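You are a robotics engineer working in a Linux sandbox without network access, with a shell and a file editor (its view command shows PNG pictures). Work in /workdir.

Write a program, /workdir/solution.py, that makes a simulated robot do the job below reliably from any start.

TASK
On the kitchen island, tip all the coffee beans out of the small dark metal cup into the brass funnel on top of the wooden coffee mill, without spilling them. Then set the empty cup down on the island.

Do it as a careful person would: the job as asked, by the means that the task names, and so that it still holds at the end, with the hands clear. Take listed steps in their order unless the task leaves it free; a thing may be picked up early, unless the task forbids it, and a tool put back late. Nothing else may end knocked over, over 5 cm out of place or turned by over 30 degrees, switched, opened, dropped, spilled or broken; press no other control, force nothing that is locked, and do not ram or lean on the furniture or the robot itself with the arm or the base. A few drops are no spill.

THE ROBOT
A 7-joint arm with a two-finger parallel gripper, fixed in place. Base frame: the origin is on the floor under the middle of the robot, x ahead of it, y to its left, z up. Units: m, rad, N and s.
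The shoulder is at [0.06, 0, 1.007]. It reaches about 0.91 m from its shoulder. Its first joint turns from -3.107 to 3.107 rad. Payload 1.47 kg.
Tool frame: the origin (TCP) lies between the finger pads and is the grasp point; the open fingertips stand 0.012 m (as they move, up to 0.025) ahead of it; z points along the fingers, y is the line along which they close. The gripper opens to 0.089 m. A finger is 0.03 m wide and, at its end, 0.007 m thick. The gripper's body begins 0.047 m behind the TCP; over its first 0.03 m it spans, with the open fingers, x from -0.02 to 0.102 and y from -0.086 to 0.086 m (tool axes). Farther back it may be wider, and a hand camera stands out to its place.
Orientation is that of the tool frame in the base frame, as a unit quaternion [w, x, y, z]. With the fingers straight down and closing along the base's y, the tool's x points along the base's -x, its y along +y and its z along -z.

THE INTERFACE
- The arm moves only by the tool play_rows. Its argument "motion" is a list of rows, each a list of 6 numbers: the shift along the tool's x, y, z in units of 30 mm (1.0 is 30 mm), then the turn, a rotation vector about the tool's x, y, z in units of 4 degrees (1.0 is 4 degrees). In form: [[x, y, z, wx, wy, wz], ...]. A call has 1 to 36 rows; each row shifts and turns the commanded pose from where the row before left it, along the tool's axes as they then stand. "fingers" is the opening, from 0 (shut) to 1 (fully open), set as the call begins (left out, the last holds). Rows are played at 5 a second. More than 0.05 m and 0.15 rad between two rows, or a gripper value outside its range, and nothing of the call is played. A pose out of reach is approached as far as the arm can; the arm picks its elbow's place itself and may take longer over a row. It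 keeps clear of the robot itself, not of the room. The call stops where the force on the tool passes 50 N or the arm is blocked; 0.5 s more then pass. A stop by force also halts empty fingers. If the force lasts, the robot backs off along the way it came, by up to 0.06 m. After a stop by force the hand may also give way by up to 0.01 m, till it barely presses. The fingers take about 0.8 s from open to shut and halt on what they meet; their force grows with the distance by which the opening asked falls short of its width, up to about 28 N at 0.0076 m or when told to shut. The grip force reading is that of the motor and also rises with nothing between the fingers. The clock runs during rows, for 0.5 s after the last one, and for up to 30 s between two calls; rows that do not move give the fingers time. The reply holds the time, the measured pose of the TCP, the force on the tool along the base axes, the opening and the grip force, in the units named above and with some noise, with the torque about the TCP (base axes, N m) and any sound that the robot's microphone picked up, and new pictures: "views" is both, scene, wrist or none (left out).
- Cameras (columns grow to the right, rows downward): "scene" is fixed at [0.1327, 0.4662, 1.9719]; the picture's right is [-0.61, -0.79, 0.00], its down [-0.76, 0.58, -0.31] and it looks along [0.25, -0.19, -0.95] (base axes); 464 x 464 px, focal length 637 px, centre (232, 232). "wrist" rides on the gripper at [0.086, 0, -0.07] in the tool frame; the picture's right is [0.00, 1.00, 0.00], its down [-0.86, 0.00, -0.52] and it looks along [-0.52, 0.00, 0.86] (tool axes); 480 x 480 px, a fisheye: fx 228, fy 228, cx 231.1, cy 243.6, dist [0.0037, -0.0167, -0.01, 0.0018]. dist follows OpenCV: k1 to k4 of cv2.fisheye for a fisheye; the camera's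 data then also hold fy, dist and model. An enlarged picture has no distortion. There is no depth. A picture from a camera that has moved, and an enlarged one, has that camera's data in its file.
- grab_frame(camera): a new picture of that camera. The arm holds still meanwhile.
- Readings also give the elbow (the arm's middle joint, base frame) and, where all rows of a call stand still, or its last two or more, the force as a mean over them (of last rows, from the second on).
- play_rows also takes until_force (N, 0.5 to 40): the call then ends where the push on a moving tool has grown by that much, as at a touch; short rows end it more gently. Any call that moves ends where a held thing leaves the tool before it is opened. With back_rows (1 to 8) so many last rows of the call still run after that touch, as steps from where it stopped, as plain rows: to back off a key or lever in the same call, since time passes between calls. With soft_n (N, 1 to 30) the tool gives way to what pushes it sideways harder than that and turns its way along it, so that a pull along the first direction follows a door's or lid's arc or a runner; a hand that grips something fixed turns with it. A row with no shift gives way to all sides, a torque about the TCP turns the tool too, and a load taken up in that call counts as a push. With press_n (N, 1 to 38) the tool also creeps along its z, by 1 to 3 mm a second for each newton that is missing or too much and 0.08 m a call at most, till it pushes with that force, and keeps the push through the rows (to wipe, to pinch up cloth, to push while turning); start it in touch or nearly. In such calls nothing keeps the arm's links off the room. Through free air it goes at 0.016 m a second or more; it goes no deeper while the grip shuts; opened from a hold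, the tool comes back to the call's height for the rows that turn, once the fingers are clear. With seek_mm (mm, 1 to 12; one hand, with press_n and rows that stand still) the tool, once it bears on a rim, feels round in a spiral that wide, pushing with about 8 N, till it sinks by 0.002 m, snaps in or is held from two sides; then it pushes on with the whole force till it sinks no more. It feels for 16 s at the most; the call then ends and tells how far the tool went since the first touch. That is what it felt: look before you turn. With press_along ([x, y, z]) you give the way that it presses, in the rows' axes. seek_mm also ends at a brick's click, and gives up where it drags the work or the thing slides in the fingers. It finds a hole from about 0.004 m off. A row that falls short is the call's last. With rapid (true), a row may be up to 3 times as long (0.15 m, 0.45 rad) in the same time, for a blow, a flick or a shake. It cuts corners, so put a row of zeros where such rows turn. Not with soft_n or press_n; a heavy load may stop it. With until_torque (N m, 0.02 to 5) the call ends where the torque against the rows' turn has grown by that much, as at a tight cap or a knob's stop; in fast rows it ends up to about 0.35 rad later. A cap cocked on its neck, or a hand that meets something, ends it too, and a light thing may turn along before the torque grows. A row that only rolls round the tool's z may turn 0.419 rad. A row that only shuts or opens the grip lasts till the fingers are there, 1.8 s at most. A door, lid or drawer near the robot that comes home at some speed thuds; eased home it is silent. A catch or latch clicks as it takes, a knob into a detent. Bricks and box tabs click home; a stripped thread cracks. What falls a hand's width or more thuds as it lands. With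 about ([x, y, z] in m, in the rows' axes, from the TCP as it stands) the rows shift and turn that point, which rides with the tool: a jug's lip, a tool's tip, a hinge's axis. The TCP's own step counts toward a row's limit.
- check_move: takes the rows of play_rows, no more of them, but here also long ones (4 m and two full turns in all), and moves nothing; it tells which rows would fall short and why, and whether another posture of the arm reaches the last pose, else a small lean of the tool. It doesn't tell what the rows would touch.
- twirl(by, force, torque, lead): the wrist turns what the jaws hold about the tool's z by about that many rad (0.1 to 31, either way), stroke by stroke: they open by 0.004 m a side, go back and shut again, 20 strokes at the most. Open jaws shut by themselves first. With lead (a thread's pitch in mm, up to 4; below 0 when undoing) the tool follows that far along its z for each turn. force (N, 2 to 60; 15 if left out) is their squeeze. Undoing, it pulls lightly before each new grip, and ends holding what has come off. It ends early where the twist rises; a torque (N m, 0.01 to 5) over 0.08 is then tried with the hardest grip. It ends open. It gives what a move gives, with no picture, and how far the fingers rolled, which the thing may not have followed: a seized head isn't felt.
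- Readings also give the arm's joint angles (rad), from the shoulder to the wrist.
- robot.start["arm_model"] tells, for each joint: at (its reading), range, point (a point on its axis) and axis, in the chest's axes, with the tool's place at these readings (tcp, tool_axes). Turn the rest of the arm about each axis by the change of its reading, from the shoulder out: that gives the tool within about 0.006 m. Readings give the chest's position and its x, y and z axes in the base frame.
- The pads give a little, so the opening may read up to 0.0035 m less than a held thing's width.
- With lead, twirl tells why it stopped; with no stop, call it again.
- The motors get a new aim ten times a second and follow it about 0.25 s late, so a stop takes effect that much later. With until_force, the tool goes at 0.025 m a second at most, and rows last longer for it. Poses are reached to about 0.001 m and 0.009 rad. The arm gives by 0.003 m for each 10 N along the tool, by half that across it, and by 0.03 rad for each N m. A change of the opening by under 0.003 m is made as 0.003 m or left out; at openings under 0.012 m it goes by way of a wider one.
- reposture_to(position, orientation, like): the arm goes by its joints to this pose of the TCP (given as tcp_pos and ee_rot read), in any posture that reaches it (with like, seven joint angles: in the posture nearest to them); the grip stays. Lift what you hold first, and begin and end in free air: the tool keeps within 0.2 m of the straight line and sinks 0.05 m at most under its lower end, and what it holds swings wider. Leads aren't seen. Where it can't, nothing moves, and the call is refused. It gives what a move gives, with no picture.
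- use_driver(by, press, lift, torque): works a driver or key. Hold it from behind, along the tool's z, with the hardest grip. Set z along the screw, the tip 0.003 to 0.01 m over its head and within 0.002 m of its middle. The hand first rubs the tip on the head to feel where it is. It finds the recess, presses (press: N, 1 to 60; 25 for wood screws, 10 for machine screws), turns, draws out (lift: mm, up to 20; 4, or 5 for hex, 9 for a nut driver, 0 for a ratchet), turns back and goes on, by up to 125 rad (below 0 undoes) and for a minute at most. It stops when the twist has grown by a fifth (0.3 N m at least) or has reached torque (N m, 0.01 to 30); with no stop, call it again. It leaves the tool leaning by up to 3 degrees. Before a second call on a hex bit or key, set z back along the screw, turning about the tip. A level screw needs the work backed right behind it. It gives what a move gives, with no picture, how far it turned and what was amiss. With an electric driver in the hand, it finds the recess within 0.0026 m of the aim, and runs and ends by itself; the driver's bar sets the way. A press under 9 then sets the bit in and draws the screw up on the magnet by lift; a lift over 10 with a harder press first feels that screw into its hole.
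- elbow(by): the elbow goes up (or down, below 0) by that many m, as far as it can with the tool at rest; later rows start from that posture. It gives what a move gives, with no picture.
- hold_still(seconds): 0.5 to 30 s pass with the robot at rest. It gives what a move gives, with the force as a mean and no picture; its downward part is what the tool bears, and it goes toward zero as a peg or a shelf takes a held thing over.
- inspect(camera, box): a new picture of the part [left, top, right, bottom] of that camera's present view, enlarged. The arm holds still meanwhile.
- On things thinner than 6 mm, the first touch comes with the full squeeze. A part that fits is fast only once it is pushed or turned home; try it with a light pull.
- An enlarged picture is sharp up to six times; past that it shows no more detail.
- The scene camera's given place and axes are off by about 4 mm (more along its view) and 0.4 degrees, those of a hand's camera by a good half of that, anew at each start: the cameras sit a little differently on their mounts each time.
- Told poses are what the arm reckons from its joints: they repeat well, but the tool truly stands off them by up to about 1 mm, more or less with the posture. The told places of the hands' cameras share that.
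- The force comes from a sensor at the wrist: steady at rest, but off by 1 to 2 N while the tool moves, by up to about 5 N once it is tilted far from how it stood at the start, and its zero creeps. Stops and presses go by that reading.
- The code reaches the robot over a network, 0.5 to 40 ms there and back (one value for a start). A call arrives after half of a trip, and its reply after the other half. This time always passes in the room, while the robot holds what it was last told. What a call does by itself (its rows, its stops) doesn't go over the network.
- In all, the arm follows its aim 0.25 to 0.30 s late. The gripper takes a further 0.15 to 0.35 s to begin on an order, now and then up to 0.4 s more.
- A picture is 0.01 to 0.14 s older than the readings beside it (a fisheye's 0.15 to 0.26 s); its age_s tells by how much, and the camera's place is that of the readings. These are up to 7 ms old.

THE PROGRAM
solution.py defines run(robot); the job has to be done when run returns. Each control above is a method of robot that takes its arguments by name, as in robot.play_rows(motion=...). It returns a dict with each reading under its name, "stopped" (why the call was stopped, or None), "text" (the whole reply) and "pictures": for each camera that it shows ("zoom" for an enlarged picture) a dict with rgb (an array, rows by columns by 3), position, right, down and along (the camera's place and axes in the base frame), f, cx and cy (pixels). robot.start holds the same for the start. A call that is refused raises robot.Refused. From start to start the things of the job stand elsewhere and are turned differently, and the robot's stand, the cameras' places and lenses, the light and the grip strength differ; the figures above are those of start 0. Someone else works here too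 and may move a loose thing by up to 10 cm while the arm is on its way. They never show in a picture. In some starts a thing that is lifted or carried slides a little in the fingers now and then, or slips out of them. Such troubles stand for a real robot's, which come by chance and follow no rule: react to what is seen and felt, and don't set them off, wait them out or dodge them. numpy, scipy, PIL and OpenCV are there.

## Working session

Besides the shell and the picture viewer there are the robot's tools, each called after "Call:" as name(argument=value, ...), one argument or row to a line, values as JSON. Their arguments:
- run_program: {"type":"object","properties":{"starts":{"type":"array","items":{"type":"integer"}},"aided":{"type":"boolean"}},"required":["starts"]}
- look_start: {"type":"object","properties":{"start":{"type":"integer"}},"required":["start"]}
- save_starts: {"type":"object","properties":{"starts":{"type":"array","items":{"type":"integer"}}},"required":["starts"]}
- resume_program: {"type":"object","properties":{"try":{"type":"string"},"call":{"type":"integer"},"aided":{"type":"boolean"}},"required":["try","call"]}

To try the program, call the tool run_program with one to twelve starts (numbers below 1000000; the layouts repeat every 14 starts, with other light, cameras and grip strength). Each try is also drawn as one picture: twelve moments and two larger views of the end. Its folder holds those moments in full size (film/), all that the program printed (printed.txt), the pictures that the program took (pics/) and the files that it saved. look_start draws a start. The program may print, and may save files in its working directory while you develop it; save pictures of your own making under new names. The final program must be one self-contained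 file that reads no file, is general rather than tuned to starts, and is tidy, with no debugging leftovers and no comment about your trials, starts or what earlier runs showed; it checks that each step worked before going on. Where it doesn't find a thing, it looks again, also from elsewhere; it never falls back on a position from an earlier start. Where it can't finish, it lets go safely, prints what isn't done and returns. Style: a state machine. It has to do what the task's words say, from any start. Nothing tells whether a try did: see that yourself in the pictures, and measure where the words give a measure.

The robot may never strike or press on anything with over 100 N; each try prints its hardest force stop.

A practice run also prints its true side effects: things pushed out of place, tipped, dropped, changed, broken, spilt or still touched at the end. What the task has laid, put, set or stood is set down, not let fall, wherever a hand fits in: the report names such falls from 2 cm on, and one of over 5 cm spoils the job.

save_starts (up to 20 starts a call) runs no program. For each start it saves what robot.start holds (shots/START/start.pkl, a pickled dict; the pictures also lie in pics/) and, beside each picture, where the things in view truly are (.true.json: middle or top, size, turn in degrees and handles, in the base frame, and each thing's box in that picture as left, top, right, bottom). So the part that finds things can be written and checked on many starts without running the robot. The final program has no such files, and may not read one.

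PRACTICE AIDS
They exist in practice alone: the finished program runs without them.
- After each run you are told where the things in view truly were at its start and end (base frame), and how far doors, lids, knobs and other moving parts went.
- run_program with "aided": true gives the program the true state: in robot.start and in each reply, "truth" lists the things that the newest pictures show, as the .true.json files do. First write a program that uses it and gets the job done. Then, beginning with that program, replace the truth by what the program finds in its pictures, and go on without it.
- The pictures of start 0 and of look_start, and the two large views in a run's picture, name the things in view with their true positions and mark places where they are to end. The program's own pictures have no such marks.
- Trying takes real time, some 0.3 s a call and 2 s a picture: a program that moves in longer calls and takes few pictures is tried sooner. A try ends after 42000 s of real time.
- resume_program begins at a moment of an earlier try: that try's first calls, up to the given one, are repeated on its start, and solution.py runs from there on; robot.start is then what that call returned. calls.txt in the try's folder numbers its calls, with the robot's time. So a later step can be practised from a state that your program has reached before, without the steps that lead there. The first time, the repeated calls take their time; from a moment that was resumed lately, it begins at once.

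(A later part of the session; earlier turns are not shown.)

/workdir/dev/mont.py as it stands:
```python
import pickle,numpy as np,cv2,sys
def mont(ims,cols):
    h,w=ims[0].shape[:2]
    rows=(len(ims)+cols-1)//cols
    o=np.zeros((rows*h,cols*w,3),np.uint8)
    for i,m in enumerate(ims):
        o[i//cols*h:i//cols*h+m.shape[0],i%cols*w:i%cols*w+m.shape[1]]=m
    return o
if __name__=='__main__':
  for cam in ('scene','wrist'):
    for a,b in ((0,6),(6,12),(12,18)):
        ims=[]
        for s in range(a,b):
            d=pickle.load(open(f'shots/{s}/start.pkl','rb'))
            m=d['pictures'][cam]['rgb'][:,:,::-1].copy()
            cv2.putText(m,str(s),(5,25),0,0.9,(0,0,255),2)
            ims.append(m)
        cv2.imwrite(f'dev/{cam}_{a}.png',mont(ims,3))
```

```bash
cd /workdir && cat dev/src/b_see.py dev/src/c_room.py
```

```text
# ---------------------------------------------------------------------------- seeing

class View:
    """A picture with its camera, and a mask of the pixels that nothing of ours hides."""

    def __init__(self, picture, hidden_by=()):
        self.data = picture
        self.rgb = np.asarray(picture["rgb"], np.float32)
        self.position = np.asarray(picture["position"], float)
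        self.axes = np.column_stack([picture[k] for k in ("right", "down", "along")])
        self.fisheye = picture.get("model") == "fisheye"
        self.mask = np.ones(self.rgb.shape[:2], np.uint8)
        if self.fisheye:
            size = len(self.mask)
            self.mask[:] = 0
            cv2.circle(self.mask, (size // 2, size // 2), int(0.475 * size), 1, -1)
        for *middle, radius in hidden_by:
            self._hide(np.array(middle), radius + 0.005)

    def _hide(self, middle, radius):
        distance = np.linalg.norm(middle - self.position)
        ray = (middle - self.position) / distance
        if distance < 1.3 * radius or ray @ self.axes[:, 2] < 0.1:
            return
        across = np.linalg.svd(ray[None])[2][1:]
        around = heading(np.arange(16) * np.pi / 8)[:, :2] @ across
        outline = middle + around * distance * np.tan(np.arcsin(radius / distance))
        self.fill(self.mask, outline, 0)

    def fill(self, image, outline, value):
        """Paint the convex hull of the points, as this camera sees it, into an image."""
        pixels = self.project(outline).clip(-2000, 2000).round().astype(np.int32)
        cv2.fillConvexPoly(image, cv2.convexHull(pixels), value)

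    def without(self, things, margin):
        """The same view with these things masked, too."""
        view = copy.copy(self)
        view.mask = self.mask.copy()
        for thing in things:
            for outline in thing.outlines(margin):
                view.fill(view.mask, outline, 0)
        return view

    def seen_from(self, pose):
        """The same view in the frame of that pose."""
        view = copy.copy(self)
        view.position, view.axes = (self.position - pose[0]) @ pose[1], pose[1].T @ self.axes
        return view

    def project(self, points):
        x, y, z = np.moveaxis((points - self.position) @ self.axes, -1, 0)
        if self.fisheye:
            off_axis = np.hypot(x, y) + 1e-12
            angle = np.minimum(np.arctan2(off_axis, z), 1.45)
            scale = angle * np.polyval([*self.data["dist"][::-1], 1], angle ** 2) / off_axis
        else:
            scale = 1 / np.maximum(z, 1e-6)
        f = self.data["f"]
        return np.stack([self.data["cx"] + f * x * scale,
                         self.data["cy"] + self.data.get("fy", f) * y * scale], -1)

    def sample(self, points):
        """Colours at a 2-D array of points, and which of the points are in sight."""
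        pixels = self.project(points).astype(np.float32)
        return (cv2.remap(self.rgb, pixels, None, cv2.INTER_CUBIC).clip(0, 255),
                cv2.remap(self.mask, pixels, None, cv2.INTER_NEAREST).astype(np.float32))


def grid(middle, reach, cell, axes=np.eye(3)):
    """Square of points round the middle, in the plane of the first two axes."""
    ticks = cell * np.arange(-round(reach / cell), round(reach / cell) + 1)
    return middle + ticks[None, :, None] * axes[:, 0] + ticks[:, None, None] * axes[:, 1]


def disc_mean(image, radius):
    """Mean over a disc of that many pixels round each pixel."""
    ticks = np.arange(-int(radius), int(radius) + 1)
    kernel = (np.hypot(ticks[:, None], ticks) <= radius).astype(np.float32)
    return cv2.filter2D(image.astype(np.float32), -1, kernel / kernel.sum())


def shares(rgb):
    """Green and blue as shares of red."""
    red = rgb[..., 0] + 4
    return (rgb[..., 1] + 2) / red, (rgb[..., 2] + 1) / red


def looks_dark(rgb):
    return rgb.max(-1) < 75


def looks_brass(rgb):
    green, blue = shares(rgb)
    return (green > 0.25) & (green < 0.8) & (blue < 0.36 * green + 0.06) & (rgb[..., 0] > 20)


def looks_grain(rgb):
    green, blue = shares(rgb)
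    return (np.abs(green - 0.88) < 0.13) & (np.abs(blue / green - 0.76) < 0.11) & (rgb[..., 0] > 60)


def looks_handle(rgb):
    green, blue = shares(rgb)
    return (green > 0.38) & (green < 0.72) & (blue > green - 0.27) & (rgb[..., 0] > 45)


class Rim:
    """A kind of round vessel: its rim, and the look of what is seen inside that."""

    def __init__(self, radius, height, inside, least, brighter_outside=False, depth=0.0, power=1):
        self.radius, self.height, self.inside, self.least = radius, height, inside, least
        self.brighter_outside, self.depth, self.power = brighter_outside, depth, power

    def evidence(self, view, points, cell):
        """Maps over the points: edge along the rim, rim in sight, inside look, inside in sight."""
        rgb, seen = view.sample(points)
        smooth = cv2.GaussianBlur(np.log(rgb + 20), (0, 0), 0.8)
        if self.brighter_outside:
            smooth = smooth.mean(2)[..., None]
        slope_y, slope_x = np.gradient(smooth, axis=(0, 1))
        edge, sight = np.zeros_like(seen), np.zeros_like(seen)
        spokes = heading(np.arange(36) * 10 * DEG).astype(np.float32)
        for c, s, _ in spokes:
            outward, sideways = c * slope_x + s * slope_y, c * slope_y - s * slope_x
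            if not self.brighter_outside:
                outward = np.abs(outward)
            strength = np.tanh((outward - np.abs(sideways)).max(2).clip(0) / 0.15) * seen
            shift = np.array([[1, 0, c * self.radius / cell], [0, 1, s * self.radius / cell]])
            moved = cv2.warpAffine(cv2.merge([strength, seen]), shift, seen.shape,
                                   flags=cv2.INTER_LINEAR | cv2.WARP_INVERSE_MAP)
            edge += moved[..., 0] / len(spokes)
            sight += moved[..., 1] / len(spokes)
        if self.depth:
            rgb, seen = view.sample(points - self.depth * UP)
        inner = 0.8 * self.radius / cell
        return np.array([edge, sight, disc_mean(self.inside(rgb) * seen, inner),
                         disc_mean(seen, inner)])

    def search(self, views, middle, reach, cell, axes=np.eye(3)):
        """Best middle for the rim within reach of the given one, in its plane, and its score."""
        points = grid(middle, reach + self.radius + 3 * cell, cell, axes)
        edge, sight, look, inner = sum(self.evidence(view, points, cell) for view in views)
        floor = 0.35 * len(views)
        score = edge / np.maximum(sight, floor) * (look / np.maximum(inner, floor)) ** self.power
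        score[np.linalg.norm(points - middle, axis=-1) > reach] = 0
        best = np.unravel_index(score.argmax(), score.shape)
        return points[best], float(score[best])

    def in_sight(self, view, foot):
        """Whether a view looks down on most of the rim of a vessel that stands on foot."""
        middle = foot + self.height * UP
        rim = middle + self.radius * heading(np.arange(24) * 15 * DEG)
        return unit(view.position - middle)[2] > 0.45 and view.sample(rim[None])[1].mean() > 0.7

    def find(self, views, near, reach):
        """Foot of such a vessel standing on the island within reach of near, or None."""
        middle = np.array([near[0], near[1], ISLAND_Z + self.height])
        distance = min(np.linalg.norm(view.position - middle) for view in views)
        middle, _ = self.search(views, middle, reach, np.clip(distance / 170, 0.0015, 0.003))
        middle, score = self.search(views, middle, 0.005, np.clip(distance / 200, 0.001, 0.002))
        return middle - self.height * UP if score > self.least else None


CUP = Rim(CUP_RADIUS - 0.0018, CUP_HEIGHT, looks_dark, 0.62, brighter_outside=True)
FUNNEL = Rim(FUNNEL_RADIUS - 0.001, FUNNEL_HEIGHT, looks_brass, 0.5)
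RIM_ALONE = Rim(CUP.radius, CUP_HEIGHT, lambda rgb: 1, 0.45, brighter_outside=True)
JAR = Rim(JAR_RADIUS - 0.001, JAR_HEIGHT, looks_grain, 0.19, depth=JAR_HEIGHT - JAR_FILL, power=3)


def find_mill(views, near, reach):
    """The mill, by its funnel and the handle of its crank, or None."""
    foot = FUNNEL.find(views, near, reach)
    if foot is None:
        return None
    yaws = np.arange(0, 360, 2) * DEG
    along = heading(yaws)[:, None]
    points = foot + CRANK_HEIGHT * UP + np.linspace(*CRANK_REACH, 8)[:, None] * along
    score = sight = 0
    for view in views:
        rgb, seen = view.sample(points)
        across = 0.016 * unit(np.cross(points - view.position, along))
        sides = np.array([view.sample(points + across)[0], view.sample(points - across)[0]])
        contrast = np.abs(np.log((sides + 20) / (rgb + 20))).max(-1).min(0)
        score = score + (looks_handle(rgb) * np.tanh(contrast / 0.3) * seen).mean(1)
        sight = sight + seen.mean(1)
    score = ndimage.gaussian_filter1d(score / np.maximum(sight, 0.35 * len(views)), 1.5, mode="wrap")
    return Thing(MILL_SHAPE, foot, yaws[score.argmax()]) if score.max() > 0.38 else None


def find_held_cup(view, cup):
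    """The cup as it now sits between the fingers, or None. The view is in the tool frame."""
    found = [RIM_ALONE.search([view], cup.rim + shift * cup.axis, 0.014, 0.0008, cup.axes)
             for shift in steps(-0.02, 0.01, 0.0015)]
    rim, score = max(found, key=lambda pair: pair[1])
    return HeldCup(rim * [1, 0, 1], cup.axis) if score > RIM_ALONE.least else None


def bean_area(view, cup):
    """Area of the dark specks on the bottom of a held cup. The view is in the tool frame."""
    cell = 0.0005
    bottom = cup.rim - (CUP_HEIGHT - 0.005) * cup.axis
    points = grid(bottom, 0.035, cell, cup.axes)
    grey = cv2.GaussianBlur(np.log(view.sample(points)[0].mean(2) + 8), (0, 0), 1.5)
    kernel = cv2.getStructuringElement(cv2.MORPH_ELLIPSE, (41, 41))
    specks = cv2.morphologyEx(grey, cv2.MORPH_BLACKHAT, kernel) > 0.65
    specks = ndimage.binary_opening(specks, iterations=3)
    return specks[np.linalg.norm(points - bottom, axis=-1) < CUP_FOOT_RADIUS].sum() * cell ** 2


# ---------------------------------------------------------------------------- the room

class FlatView:
    """A view laid out on the island's plane, where a change of height is a mere scaling."""

    CELL, REACH, WORST = 0.003, 0.6, 0.25

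    def __init__(self, view, middle):
        points = grid(middle, self.REACH, self.CELL)
        self.corner, self.camera = points[0, 0, :2], view.position
        rgb, seen = view.sample(points)
        red, green, blue = np.moveaxis(np.log(rgb + 12), -1, 0)
        grey = (red + green + blue) / 3
        self.features = cv2.merge([0.6 * (red - blue), 1.2 * green - 0.6 * (red + blue), grey / 4,
                                   2.5 * (grey - cv2.GaussianBlur(grey, (0, 0), 3))])
        self.seen = seen > 0
        self.features[~self.seen] = 1e3
        self.heights = None

    def mapping(self, z):
        """Scale and offset that lead from (x, y) at that height to this picture's pixels."""
        gain = (self.camera[2] - ISLAND_Z) / (self.camera[2] - z)
        return gain / self.CELL, (self.camera[:2] * (1 - gain) - self.corner) / self.CELL

    def match(self, others):
        """Set the height of what each pixel shows, by sweeping a level plane through the room."""
        gains = np.r_[np.arange(0.34, 0.97, 0.03), np.arange(0.97, 1.6, 0.015),
                      1.6 * 1.025 ** np.arange(30)]
        levels = self.camera[2] - (self.camera[2] - ISLAND_Z) / gains
        costs = np.empty((*self.seen.shape, len(levels)), np.float32)
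        for index, z in enumerate(levels):
            scale, offset = self.mapping(z)
            misfits = []
            for other in others:
                other_scale, other_offset = other.mapping(z)
                ratio = other_scale / scale
                warped = rescale(other.features, ratio, other_offset - ratio * offset,
                                 len(self.seen), cv2.INTER_LINEAR, 1e3)
                misfit = cv2.transform(cv2.absdiff(warped, self.features), np.ones((1, 4)))
                misfit = np.where(self.seen, np.minimum(misfit, self.WORST), self.WORST)
                misfits.append(cv2.blur(misfit, (3, 3)))
            costs[..., index] = np.sort(misfits, 0)[:(len(others) + 1) // 2].mean(0)
        best = smoothed(costs).argmin(2)
        cost = cv2.blur(np.take_along_axis(costs, best[..., None], 2)[..., 0], (5, 5))
        self.heights = np.where(self.seen & (cost < 0.7 * self.WORST), levels[best], np.nan)


def rescale(image, scale, offset, size, method, outside):
    """Square picture whose pixel p is the image's pixel scale * p + offset."""
    matrix = np.array([[scale, 0, offset[0]], [0, scale, offset[1]]])
    return cv2.warpAffine(image, matrix, (size, size), flags=method | cv2.WARP_INVERSE_MAP,
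                          borderValue=(outside,) * 4)


def smoothed(costs, slope=0.03, jump=0.5):
    """Semi-global matching: the costs gathered along rows and columns, both ways."""
    total = np.zeros_like(costs)
    for source, target in ((costs, total), (costs.swapaxes(0, 1), total.swapaxes(0, 1))):
        for way in (1, -1):
            running = source[::way][0].copy()
            for line, line_total in zip(source[::way], target[::way]):
                running -= running.min(1, keepdims=True)
                best = np.minimum(running, jump)
                np.minimum(best[:, 1:], running[:, :-1] + slope, out=best[:, 1:])
                np.minimum(best[:, :-1], running[:, 1:] + slope, out=best[:, :-1])
                running = best + line
                line_total += running
    return total


def stereo(views, middle):
    """The views laid flat, each matched against its five nearest neighbours."""
    flats = [FlatView(view, middle) for view in views]
    for flat in flats:
        flat.match(sorted(flats, key=lambda f: np.linalg.norm(f.camera - flat.camera))[1:6])
    return flats


class HeightMap:
    """What stands on the island round a middle, by the votes of matched views."""

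    CELL, REACH = 0.005, 0.45
    SEEN_TOP, TALL, TOP = 0.33, 0.22, 0.55    # a tall thing not seen to end may reach the top

    def __init__(self, flats, middle):
        self.points = grid(middle, self.REACH, self.CELL)
        levels = np.arange(0, self.SEEN_TOP, self.CELL)
        through, on, behind = np.zeros((3, len(levels), *self.points.shape[:2]), np.uint8)
        level_with_island = 0
        for flat, (index, level) in itertools.product(flats, enumerate(levels)):
            scale, offset = flat.mapping(ISLAND_Z + level)
            above = ISLAND_Z + level - rescale(
                flat.heights, scale * self.CELL, scale * self.points[0, 0, :2] + offset,
                len(self.points), cv2.INTER_NEAREST, np.nan)
            through[index] += above > 0.002
            on[index] += (above <= 0.002) & (above > -0.02)
            behind[index] += above <= -0.02
            if index == 0:
                level_with_island += np.abs(above) < 0.012
        solid = (on + behind >= 3) & ((through < 2) | (through <= on))
        solid = ndimage.binary_opening(solid, np.ones((1, 3, 3)))
        self.heights = (solid * levels[:, None, None]).max(0)
        ends = ((through >= 3) & (levels[:, None, None] > self.heights + 0.01)).any(0)
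        self.heights[(self.heights > self.TALL) & ~ends] = self.TOP
        self.heights[self.heights < 0.012] = 0
        self.bare = (level_with_island >= 3) & (self.heights == 0)
        levels = np.arange(0, self.TOP + 0.1, self.CELL)
        empty = (levels[:, None, None] > self.heights) | (self.heights == 0)
        self.field = self.CELL * (ndimage.distance_transform_edt(empty) - 0.5).astype(np.float32)

    def distance(self, points):
        cells = np.moveaxis((points - self.points[0, 0]) / self.CELL, -1, 0)[::-1]
        return ndimage.map_coordinates(self.field, cells, order=1, cval=1.0)

    def bare_places(self, radius):
        """Points of the island with nothing but bare top within the radius."""
        return self.points[::4, ::4][disc_mean(self.bare, radius / self.CELL)[::4, ::4] > 0.97]


class Room:
    """All that the arm has to keep clear of."""

    def __init__(self, height_map, things):
        self.height_map, self.things = height_map, things

    def shift(self, by):
        """Move it all, to make up for an error of the survey that a closer look has shown."""
        self.height_map.points = self.height_map.points + by
        for thing in self.things:
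            thing.foot = thing.foot + by

    def clearance(self, spheres):
        """Gap of each sphere. The island's height is known so well that it needs less of one."""
        points = spheres[..., :3]
        gap = np.minimum(self.height_map.distance(points), points[..., 2] - ISLAND_Z + 0.012)
        for thing in self.things:
            near = np.linalg.norm(points - thing.foot - 0.1 * UP, axis=-1) < 0.25
            gap[near] = np.minimum(gap[near], thing.distance(points[near]))
        return gap - spheres[..., 3]


def map_room(views, mill, cup_foot):
    """The room round the mill and the cup. Stereo does not see glass, so a jar is sought, too."""
    middle = (mill.foot + cup_foot) / 2
    known = [mill, Thing(CUP_SHAPE, cup_foot)]
    height_map = HeightMap(stereo([view.without(known, 0.008) for view in views], middle), middle)
    jar_foot = JAR.find([view.without([mill], 0.003) for view in views], cup_foot, 0.3)
    return Room(height_map, [mill] + ([] if jar_foot is None else [Thing(JAR_SHAPE, jar_foot)]))
```

```bash
cd /workdir && cat dev/src/d_plan.py dev/src/e_arm.py
```

```text
# ---------------------------------------------------------------------------- planning

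class Kinematics:
    """Model of the arm. Joint angles come in batches, one set to a row."""

    def __init__(self, start):
        model = start["arm_model"]
        axes, origin = np.array(start["chest axes"]), np.array(start["chest position"])
        self.at, self.range = np.array(model["at"]), np.array(model["range"])
        self.points = np.array(model["point"]) @ axes + origin
        self.axes = unit(np.array(model["axis"]) @ axes)
        self.cross = np.cross(np.eye(3), self.axes[:, None])
        self.tcp = np.array(model["tcp"]) @ axes + origin
        self.tool = Rotation.from_matrix((np.array(model["tool_axes"]) @ axes).T).as_matrix()
        self.shoulder = self.points[0]

    def bearing(self, point):
        """Azimuth of a point as seen from the shoulder."""
        return np.arctan2(point[1] - self.shoulder[1], point[0] - self.shoulder[0])

    def forward(self, joints):
        """The tool's position and rotation, and a point and the axis of each joint."""
        change = (joints - self.at)[..., None, None]
        turns = np.eye(3) + np.sin(change) * self.cross + (1 - np.cos(change)) * (
            self.cross @ self.cross)
        rot, shift = np.eye(3), np.zeros((len(joints), 3))
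        points, axes = np.empty((2, len(joints), 7, 3))
        for i in range(7):
            points[:, i], axes[:, i] = rot @ self.points[i] + shift, rot @ self.axes[i]
            rot = rot @ turns[:, i]
            shift = points[:, i] - rot @ self.points[i]
        return rot @ self.tcp + shift, rot @ self.tool, points, axes

    def pose(self, joints):
        position, rot, _, _ = self.forward(np.array([joints], float))
        return position[0], rot[0]

    def step(self, joints, position, rot):
        """Joint angles that reach nearby poses with the least motion, and the error left."""
        for _ in range(3):
            tcp, tool, points, axes = self.forward(joints)
            error = np.hstack([position - tcp,
                               Rotation.from_matrix(rot @ tool.swapaxes(1, 2)).as_rotvec()])
            columns = np.dstack([np.cross(axes, tcp[:, None] - points), axes])
            damped = columns.swapaxes(1, 2) @ columns + 1e-4 * np.eye(6)
            joints = joints + (columns @ np.linalg.solve(damped, error[..., None]))[..., 0]
        return joints, np.linalg.norm(error, axis=1)

    def link_spheres(self, joints):
        """Upper arm, elbow, forearm and wrist as (x, y, z, radius) in the base frame."""
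        _, _, points, axes = self.forward(joints)
        elbow, wrist = points[:, 3], points[:, 4]
        middles = [wrist - back * axes[:, 4] for back in np.linspace(0, 0.33, 7)]
        middles += [elbow, (elbow + self.shoulder) / 2]
        radii = [0.062, 0.058, 0.055, 0.055, 0.055, 0.06, 0.065, 0.085, 0.08]
        return np.dstack([np.stack(middles, 1), np.tile(radii, (len(joints), 1))])

    def strain(self, joints):
        """How awkward each posture is; infinite near a joint's stop or with the arm stretched."""
        twist = ((joints[:, [2, 4, 6]] / [1.2, 1.8, 2.2]) ** 4).sum(1)
        stretch = ((0.85 - joints[:, 3]) / 0.2).clip(0) ** 2
        spare = np.minimum(joints - self.range[:, 0], self.range[:, 1] - joints).min(1)
        return np.where((spare > 0.15) & (joints[:, 3] > 0.5), twist + stretch, np.inf)


class Grasp(NamedTuple):
    """How the hand stands at a cup on the island, and its way down there and up again."""

    foot: np.ndarray
    cup: HeldCup
    azimuth: float
    opening: float
    swerve: np.ndarray = np.zeros(3)    # of the way's upper end

    def pose(self, height=0.0):
        shift = height * UP + (height / CARRY_HEIGHT) ** 2 * self.swerve
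        return self.cup.upright(self.foot + shift, self.azimuth)

    def path(self, first=CARRY_HEIGHT, last=0.0, step=0.015):
        return [self.pose(height) for height in steps(first, last, step)]


class Pour(NamedTuple):
    """How the hand rolls over while the cup's lip stays over the funnel."""

    foot: np.ndarray
    cup: HeldCup
    azimuth: float
    sideways: float    # angle round the rim from its far side to the lip, once beans run
    lift: float

    def pose(self, tilt):
        around = np.sign(self.sideways) * np.interp(
            tilt / DEG, [0, 85, 125], [80 * DEG, abs(self.sideways), 0.7 * abs(self.sideways)])
        outward = hand_rotation(0.0, self.cup.pitch).T @ heading(around)
        up = np.cos(tilt) * self.cup.axis - np.sin(tilt) * outward
        rot = hand_rotation(self.azimuth, np.arcsin(-up[2]), np.arctan2(-up[1], up[0]))
        flow = rot @ (np.cos(tilt) * outward + np.sin(tilt) * self.cup.axis)
        tilts = [0, 30, 60, 75, 90, 105, 125, 140]
        height = np.interp(tilt / DEG, tilts, [88, 75, 42, 29, 20, 16, 18, 26]) / 1000
        ahead = np.interp(tilt / DEG, tilts, [-18, -18, -18, -18, -16, -13, -6, 0]) / 1000
        lip = self.foot + (FUNNEL_HEIGHT + height + self.lift) * UP + ahead * flow
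        return lip - rot @ (self.cup.rim + CUP_RADIUS * outward), rot

    def path(self, first=0.0, last=POUR_TILT, step=7 * DEG):
        return [self.pose(tilt) for tilt in steps(first, last, step)]


class Planner:
    """Rates paths of the hand by their gap to the room and by the arm's posture on them."""

    LEAST_GAP = 0.003

    def __init__(self, kinematics, room, joints):
        self.kinematics, self.room, self.joints = kinematics, room, joints

    def trace(self, paths, spheres):
        """Gap and strain at each pose. The arm is taken to come straight to a path's start."""
        length = max(len(path) for path in paths)
        padded = [path + path[-1:] * (length - len(path)) for path in paths]
        positions = np.array([[pose[0] for pose in path] for path in padded])
        rots = np.array([[pose[1] for pose in path] for path in padded])
        joints = np.tile(self.joints, (len(paths), 1))
        position, rot = self.kinematics.pose(self.joints)
        vectors = turn_between(rot, rots[:, 0])
        for share in np.linspace(0.1, 1, 10):
            joints, _ = self.kinematics.step(
                joints, position + share * (positions[:, 0] - position), rot @ turn(share * vectors))
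        gaps, strains = np.empty((2, len(paths), length))
        for i in range(length):
            before = joints
            joints, error = self.kinematics.step(joints, positions[:, i], rots[:, i])
            hand = placed(spheres, (positions[:, i], rots[:, i]))
            links = self.kinematics.link_spheres(joints)
            gaps[:, i] = np.minimum(self.room.clearance(hand).min(1),
                                    self.room.clearance(links).min(1) - 0.01)
            hurry = (np.abs(joints - before).max(1) / 0.35) ** 4
            strains[:, i] = np.where(error < 0.003, self.kinematics.strain(joints) + hurry, np.inf)
        return gaps, strains

    def costs(self, paths, spheres):
        gaps, strains = self.trace(paths, spheres)
        danger = np.where(gaps > self.LEAST_GAP, np.exp(-gaps.clip(0) / 0.008), np.inf)
        return 10 * danger.max(1) + 2 * danger.mean(1) + strains.max(1)

    def grasps(self, foot, cup, spacing=5 * DEG):
        """Ways to stand at a cup on that spot, as (cost, grasp), the best first."""
        bearing = self.kinematics.bearing(foot)
        rated = []
        for opening, extra in ((0.086, 0.0), (0.068, 1.0)):
            spheres = np.vstack([hand_spheres(opening), cup.spheres()[:12]])
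            grasps = [Grasp(foot, cup, bearing + offset, opening)
                      for offset in steps(-75 * DEG, 75 * DEG, spacing)]
            grasps = [grasp._replace(swerve=swerve) for grasp in grasps
                      if self.room.clearance(placed(spheres, grasp.pose())).min() > self.LEAST_GAP
                      for swerve in (np.zeros(3), -0.1 * heading(bearing))]
            if grasps:
                costs = self.costs([grasp.path() for grasp in grasps], spheres)
                extras = [extra + 0.5 * (grasp.azimuth - bearing) ** 2
                          + 2 * np.linalg.norm(grasp.swerve) for grasp in grasps]
                rated += zip(costs + extras, grasps)
        return ranked(rated)

    def pick_ups(self, foot, mill_foot):
        """Ways to take the cup. Where it is hemmed in, one that only serves to move it will do."""
        rated = []
        for pitch, height in itertools.product(np.arange(35, 80, 7) * DEG, GRIP_HEIGHTS):
            cup = HeldCup.gripped(pitch, height)
            grasps = self.grasps(foot, cup)[:3]
            if grasps:
                pours = self.pours(mill_foot, cup)
                extra = min(pours[0][0] if pours else np.inf, 8) + 80 * (height - GRIP_HEIGHTS[0])
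                rated += [(cost + extra, grasp) for cost, grasp in grasps]
        return ranked(rated)

    def put_downs(self, cup, old_foot):
        """Ways to stand the cup on its old spot or on bare top near it, with room round it."""
        places = np.vstack([old_foot, self.room.height_map.bare_places(0.04)])
        above = np.column_stack([places + 0.1 * UP, np.zeros(len(places))])
        reach = np.linalg.norm(places - self.kinematics.shoulder, axis=1)
        extras = (40 * (0.112 - self.room.clearance(above)) + 20 * (reach - 0.62).clip(0)
                  + 10 * np.linalg.norm(places - old_foot, axis=1))
        rated = []
        for _ in range(8):
            best = extras.argmin()
            if np.isfinite(extras[best]):
                rated += [(cost + extras[best], grasp)
                          for cost, grasp in self.grasps(places[best], cup, 10 * DEG)[:2]]
            extras[np.linalg.norm(places - places[best], axis=1) < 0.035] = np.inf
        return ranked(rated)

    def pours(self, foot, cup):
        """Ways to pour into the funnel of a mill on that spot, as (cost, pour), the best first."""
        if not cup.fit_to_pour():
            return []
        choices = list(itertools.product(np.arange(-60, 61, 12) * DEG,
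                                         np.array([-45, -32, 32, 45]) * DEG, (0.0, 0.006)))
        pours = [Pour(foot, cup, self.kinematics.bearing(foot) + offset, sideways, lift)
                 for offset, sideways, lift in choices]
        costs = self.costs([pour.path() for pour in pours], carrying(cup))
        extras = [0.5 * offset ** 2 + 200 * lift for offset, _, lift in choices]
        return ranked(zip(costs + extras, pours))

    def routes(self, start, goal, spheres):
        """Ways from one pose to another through one point between, as (cost, path)."""
        middle = (start[0] + goal[0]) / 2
        rot = start[1] @ turn(turn_between(start[1], goal[1]) / 2)
        shifts = np.array(list(itertools.product(*[np.linspace(-0.12, 0.12, 5)] * 2, (0, 0.05))))
        paths = [subdivide([start, (middle + shift, rot), goal], 0.02, 6 * DEG) for shift in shifts]
        return ranked(zip(self.costs(paths, spheres) + 3 * np.linalg.norm(shifts, axis=1), paths))


def ranked(rated):
    return sorted((pair for pair in rated if np.isfinite(pair[0])), key=lambda pair: pair[0])


def carrying(cup):
    """Spheres of the hand with the cup in it."""
    return np.vstack([hand_spheres(CUP_GRIP_WIDTH), cup.spheres()])


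# ---------------------------------------------------------------------------- moving

class Trouble(Exception):
    """A step did not go as planned."""


class Arm:
    """Moves the robot along poses and takes its pictures."""

    ROW_UNITS = np.array([0.03] * 3 + [4 * DEG] * 3)
    STILL = [[0.0] * 6]

    def __init__(self, robot):
        self.robot, self.reading = robot, robot.start
        self.kinematics = Kinematics(robot.start)
        self.cup = None    # the cup in the fingers

    @property
    def pose(self):
        return reading_pose(self.reading)

    @property
    def joints(self):
        return np.array(self.reading["joint angles"])

    @property
    def opening(self):
        return self.reading["grip_width"]

    def spheres(self):
        return carrying(self.cup) if self.cup else hand_spheres(self.opening)

    def grips_cup(self):
        return abs(self.opening - CUP_GRIP_WIDTH) < 0.006

    def rows(self, poses):
        poses = [self.pose] + poses
        return [(np.r_[(p1 - p0) @ r0, turn_between(r0, r1)] / self.ROW_UNITS).tolist()
                for (p0, r0), (p1, r1) in zip(poses, poses[1:])]

    def can_follow(self, path):
        """Whether the robot itself holds the path to be in reach."""
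        picks = np.unique(np.linspace(0, len(path) - 1, 30).round().astype(int))
        reply = self.robot.check_move(motion=self.rows([path[i] for i in picks]))
        return "every row is in reach" in reply["text"]

    def follow(self, path, step=0.025, angle=5 * DEG, touch=None):
        """Go along a path. With touch (N), stop at a push that great and tell if there was one."""
        poses = subdivide([self.pose] + path, step, angle)
        options = {"until_force": touch} if touch else {}
        for first in range(0, len(poses), 30):
            part = poses[first:first + 30]
            self.reading = self.robot.play_rows(motion=self.rows(part), **options)
            if self.cup and not self.grips_cup():
                self.cup = None
                raise Trouble("the cup slipped from the fingers")
            if self.reading["stopped"]:
                if touch:
                    return True
                raise Trouble(f"the arm was stopped: {self.reading['stopped']}")
            position, rot = self.pose
            if (np.linalg.norm(position - part[-1][0]) > 0.008
                    or np.linalg.norm(turn_between(rot, part[-1][1])) > 4 * DEG):
                raise Trouble("the arm fell short of its aim")
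        return False

    def set_fingers(self, opening):
        self.reading = self.robot.play_rows(motion=self.STILL * 3, fingers=min(opening / 0.089, 1))

    def rest(self, seconds):
        self.reading = self.robot.hold_still(seconds=seconds)

    def glide(self, joints):
        """Go to a posture along the way that the joints would take by turning evenly."""
        way = np.linspace(self.joints, joints, 20)[1:]
        self.follow([self.kinematics.pose(posture) for posture in way], 0.04, 7 * DEG)

    def swing(self, joints):
        """Go to a posture by the joints, or glide there if the robot refuses."""
        position, rot = self.kinematics.pose(joints)
        x, y, z, w = Rotation.from_matrix(rot).as_quat().tolist()
        try:
            self.reading = self.robot.reposture_to(
                position=position.tolist(), orientation=[w, x, y, z], like=list(map(float, joints)))
        except self.robot.Refused:
            self.glide(joints)

    def look(self, camera="wrist"):
        """A new view from that camera, with the arm and what it holds masked out."""
        self.reading = self.robot.play_rows(motion=self.STILL, views=camera)
        return self.view(camera, self.spheres())

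    def view(self, camera, spheres):
        hidden_by = placed(spheres, self.pose)
        if camera == "scene":
            hidden_by = np.vstack([hidden_by, self.kinematics.link_spheres(self.joints[None])[0]])
        return View(self.reading["pictures"][camera], hidden_by)

    def look_at_hand(self):
        """A new view from the hand's camera, in the tool frame, with the cup left unmasked."""
        self.reading = self.robot.play_rows(motion=self.STILL, views="wrist")
        return self.view("wrist", hand_spheres(self.opening)).seen_from(self.pose)
```

```bash
cd /workdir && cat dev/src/f_job.py; cat dev/lib.py; cat dev/showlog.py
```

```text
# ---------------------------------------------------------------------------- the job

class Job:
    """The state machine. Each state is a method that returns the next state."""

    MOST_TROUBLES, MOST_GRASPS, MOST_POURS = 8, 5, 3
    MOVED = 0.015    # a thing found farther off than this has been moved

    def __init__(self, robot):
        self.arm = Arm(robot)
        self.bearing = self.room = self.mill = self.cup_foot = self.grasp = None
        self.mill_in_scene = None
        self.way_out = []    # leads the hand from among the things up into free air
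        self.troubles = self.grasps = self.pours = 0
        self.emptied = self.standing = False

    def run(self):
        state = self.prepare
        while state:
            try:
                state = state()
            except (Trouble, self.arm.robot.Refused) as trouble:
                print(f"{state.__name__}: {trouble}")
                self.troubles += 1
                state = self.recover if self.troubles <= self.MOST_TROUBLES else self.give_up()
        if not self.emptied:
            print("Not done: the cup was not seen to be emptied into the funnel.")
        if not self.standing:
            print("Not done: the cup was not seen standing on the island at the end.")

    # States

    def prepare(self):
        """Take a first bearing from the scene camera and fold the arm, its camera on top."""
        view = self.arm.view("scene", self.arm.spheres())
        along = view.axes[:, 2]
        aim = view.position + along * (ISLAND_Z - view.position[2]) / along[2]
        found = [rim.find([view], aim, 0.5) for rim in (CUP, FUNNEL)]
        feet = [foot for foot in found if foot is not None] or [aim]
        self.bearing = self.arm.kinematics.bearing(np.mean(feet, 0))
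        first = min(self.bearing + SURVEY_SPREAD, 1.2)
        self.arm.swing([first, -0.1, 0, 1.1, 0, 2.14, self.arm.joints[6]])
        self.arm.swing([first, -0.1, 0, 1.1, 0, 2.14, 0])
        self.arm.glide([first, -0.74, 0, 2.06, 0, 1.04, 0])
        return self.survey

    def survey(self):
        """Find the mill, the cup and all that stands round them."""
        for shift in (0, -30 * DEG, 25 * DEG):
            views = self.sweep(self.bearing + shift)
            ahead = self.arm.kinematics.shoulder + 0.6 * heading(self.bearing + shift)
            mill = find_mill(views, ahead, 0.45)
            if mill is None:
                continue
            if self.arm.cup:
                self.room.things[0] = self.mill = mill
                break
            cup_foot = CUP.find([view.without([mill], 0.003) for view in views], ahead, 0.45)
            if cup_foot is not None:
                self.mill, self.cup_foot = mill, cup_foot
                self.room = map_room(views, mill, cup_foot)
                break
        else:
            raise Trouble("the mill or the cup was not found")
        self.bearing = self.arm.kinematics.bearing((self.cup_foot + self.mill.foot) / 2)
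        self.mill_in_scene = FUNNEL.find([self.arm.look("scene")], self.mill.foot, 0.025)
        if not self.arm.cup:
            self.standing = True
            return self.withdraw if self.emptied else self.approach
        return self.set_down if self.emptied else self.aim

    def approach(self):
        """Bring the open fingers down round the cup, watching for things that have moved."""
        self.grasps += 1
        if self.grasps > self.MOST_GRASPS:
            return self.give_up()
        self.grasp = self.go_to_best(self.planner().pick_ups(self.cup_foot, self.mill.foot))
        self.arm.set_fingers(self.grasp.opening)
        heights = (CARRY_HEIGHT, 0.14, 0.06, 0.0)
        for height, lower in zip(heights, heights[1:]):
            view = self.arm.look()
            self.watch_mill(view)
            foot = CUP.find([view], self.grasp.foot, 0.03)
            if foot is None or np.linalg.norm(foot - self.grasp.foot) > self.MOVED:
                raise Trouble("the cup is no longer where it was")
            self.room.shift(foot - self.grasp.foot)
            self.cup_foot, self.grasp = foot, self.grasp._replace(foot=foot)
            if self.descend(height, lower, touch=5):
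                raise Trouble("the hand met something on its way to the cup")
        return self.grip

    def grip(self):
        if CUP.find([self.arm.look()], self.cup_foot, 0.008) is None:
            raise Trouble("the cup is not between the fingers")
        self.arm.set_fingers(0)
        self.arm.rest(0.5)
        if not self.arm.grips_cup():
            raise Trouble("the fingers did not shut on the cup")
        self.arm.cup, self.standing = self.grasp.cup, False
        return self.lift

    def lift(self):
        self.watch_mill(self.arm.look())
        self.leave()
        self.measure_cup()
        return self.aim

    def aim(self):
        """Carry the cup over the funnel, or set it down for a better grip."""
        pours = self.planner().pours(self.mill.foot, self.arm.cup)
        if not pours or pours[0][0] > 10:
            return self.set_down
        self.tipping = self.go_to_best(pours)
        return self.pour

    def pour(self):
        """Tip the cup in stages, checking on the funnel before any bean can run."""
        pour = self.tipping
        tilts = (0, 40 * DEG, 62 * DEG)
        for before, tilt in zip(tilts, tilts[1:]):
            self.way_out = pour.path(tilt, 0)
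            self.arm.follow(pour.path(before, tilt, 3 * DEG), 0.015, 3.5 * DEG)
            foot = FUNNEL.find([self.arm.look()], self.mill.foot, 0.03)
            if foot is None or np.linalg.norm(foot - self.mill.foot) > self.MOVED:
                raise Trouble("the funnel is no longer where it was")
            self.mill.foot = foot
            pour = pour._replace(foot=foot, cup=self.measure_cup())
        last = POUR_TILT + 6 * DEG * self.pours
        self.pours += 1
        self.way_out = pour.path(last, 0, 4 * DEG)
        self.arm.follow(pour.path(tilts[-1], last, 1 * DEG), 0.01, 3 * DEG)
        self.arm.rest(1.5)
        self.leave()
        return self.check_empty

    def check_empty(self):
        self.measure_cup()
        self.emptied = bean_area(self.arm.look_at_hand(), self.arm.cup) < 2e-5
        if self.emptied or self.pours >= self.MOST_POURS:
            return self.set_down
        return self.aim

    def set_down(self):
        """Lower the cup until it stands, let go and see that it stays."""
        self.grasp = self.go_to_best(self.planner().put_downs(self.arm.cup, self.cup_foot))
        self.watch_mill(self.arm.look())
        self.grasp = self.grasp._replace(cup=self.measure_cup())
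        if self.descend(CARRY_HEIGHT, 0.02, touch=5):
            raise Trouble("the cup met something on its way down")
        self.touch_down()
        self.release()
        self.cup_foot = self.grasp.foot
        self.arm.follow(self.grasp.path(0, 0.07))
        self.way_out = self.grasp.path(0.07, CARRY_HEIGHT)
        self.standing = RIM_ALONE.find([self.arm.look()], self.cup_foot, 0.012) is not None
        if not self.standing:
            raise Trouble("the cup is not seen standing where it was put")
        self.leave()
        return self.withdraw if self.emptied or self.pours >= self.MOST_POURS else self.survey

    def withdraw(self):
        self.travel(self.survey_poses(self.bearing)[2])

    def recover(self):
        """Get into free air with whatever is held, then look at everything anew."""
        if not self.arm.cup:
            self.arm.set_fingers(self.grasp.opening if self.grasp else 0.089)
        self.leave()
        return self.survey

    def give_up(self):
        """Stand the cup back where the hand last stood on the island, and back off."""
        try:
            self.leave()
            if self.arm.cup:
                self.grasp = self.grasp._replace(cup=self.arm.cup)
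                self.travel(self.grasp.pose(CARRY_HEIGHT))
                self.descend(CARRY_HEIGHT, -0.01, touch=4)
                self.release()
                self.leave()
        except (Trouble, self.arm.robot.Refused) as trouble:
            print(f"give_up: {trouble}")

    # Steps that the states share

    def planner(self):
        return Planner(self.arm.kinematics, self.room, self.arm.joints)

    def survey_poses(self, bearing):
        pitch = self.arm.cup.pitch if self.arm.cup else 45 * DEG
        shoulder = self.arm.kinematics.shoulder * [1, 1, 0]
        return [(shoulder + radius * heading(azimuth) + (ISLAND_Z + height) * UP,
                 hand_rotation(azimuth, pitch))
                for radius, height, way in ((0.38, 0.40, 1), (0.45, 0.37, -1))
                for azimuth in bearing + way * SURVEY_SPREAD * np.linspace(1, -1, 5)]

    def sweep(self, bearing):
        """Views from two arcs high over the near side of the things."""
        poses = self.survey_poses(min(bearing, 70 * DEG))
        if self.room:
            self.travel(poses[2])
        views = []
        for pose in poses:
            self.arm.follow([pose], 0.035, 6 * DEG)
            views.append(self.arm.look())
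        return views

    def travel(self, goal):
        for _, path in self.planner().routes(self.arm.pose, goal, self.arm.spheres())[:10]:
            if self.arm.can_follow(path):
                self.arm.follow(path)
                return
        raise Trouble("no free way was found")

    def go_to_best(self, rated):
        """Go to the start of the best plan (a grasp or a pour) that can be carried out."""
        for _, plan in rated[:12]:
            path = plan.path()
            for _, route in self.planner().routes(self.arm.pose, path[0], self.arm.spheres())[:2]:
                if self.arm.can_follow(route + path):
                    self.arm.follow(route)
                    return plan
        raise Trouble("no plan is within reach and clear of other things")

    def descend(self, height, lower, touch):
        """Go down the grasp's way, and tell if anything was met."""
        met = self.arm.follow(self.grasp.path(height, lower), 0.015, touch=touch)
        reached = self.arm.pose[0][2] - self.grasp.pose()[0][2]
        self.way_out = self.grasp.path(min(reached, CARRY_HEIGHT), CARRY_HEIGHT)
        return met

    def touch_down(self):
        """Lower the cup until the island is felt at the height where it should be."""
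        height = 0.02
        for _ in range(3):
            met = self.descend(height, -0.012, touch=3)
            height = self.arm.pose[0][2] - self.grasp.pose()[0][2]
            if met and height < 0.008:
                return
        raise Trouble("the island was not felt under the cup")

    def release(self):
        self.arm.cup = None
        self.arm.set_fingers(self.grasp.opening)
        self.arm.rest(0.5)

    def leave(self):
        """Follow the way out from its pose that is nearest to the hand's."""
        if self.way_out:
            position, rot = self.arm.pose
            misses = [np.linalg.norm(p - position) + 0.1 * np.linalg.norm(turn_between(r, rot))
                      for p, r in self.way_out]
            self.arm.follow(self.way_out[int(np.argmin(misses)):], 0.018, 5 * DEG)
            self.way_out = []

    def measure_cup(self):
        """See how the cup sits in the fingers, as it may have slid."""
        cup = find_held_cup(self.arm.look_at_hand(), self.arm.cup)
        if cup is None:
            raise Trouble("the cup is not seen between the fingers")
        self.arm.cup = cup
        return cup

    def watch_mill(self, view):
        """Raise a trouble if a camera that has the funnel's place in sight misses it there."""
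        foot = self.mill.foot
        if not FUNNEL.in_sight(view, foot):
            if self.mill_in_scene is None:
                return
            view, foot = self.arm.look("scene"), self.mill_in_scene
        if FUNNEL.in_sight(view, foot) and FUNNEL.find([view], foot, self.MOVED) is None:
            raise Trouble("the mill is no longer where it was")


def run(robot):
    Job(robot).run()
import glob,pickle,sys,time
sys.path.insert(0,'dev')
from mont import mont
exec(''.join(open(f).read() for f in sorted(glob.glob('dev/src/*.py'))))
np.set_printoptions(precision=3,suppress=True,linewidth=170)
def wview(P,r,extra=None):
    p,R=reading_pose(r);S=hand_spheres(r['grip_width'])
    if extra is not None: S=np.vstack([S,extra])
    S[:,:3]=S[:,:3]@R.T+p
    return View(P,S)
def load(s):
    L=pickle.load(open(f'data/survey{s}.pkl','rb'));return [wview(l[1],l[2]) for l in L if l[0]=='wrist'],L[-1][1],L[-2][2]
def bgr(v): return (v.rgb[...,::-1]*(0.5+0.5*v.mask[...,None])).astype(np.uint8)
import sys,glob,cv2
sys.path.insert(0,'dev')
from mont import mont
d=sys.argv[1]; a=int(sys.argv[2]); b=int(sys.argv[3]); cols=int(sys.argv[4]); S=int(sys.argv[5]) if len(sys.argv)>5 else 330
fs=sorted(glob.glob(d+'/pics/*.png'))[a:b or None]
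ims=[]
for f in fs:
    m=cv2.resize(cv2.imread(f),(S,S),interpolation=cv2.INTER_AREA); cv2.putText(m,f.split('/')[-1][:-4],(5,15),0,0.5,(0,0,255),1); ims.append(m)
cv2.imwrite('dev/m.png',mont(ims,cols))
```

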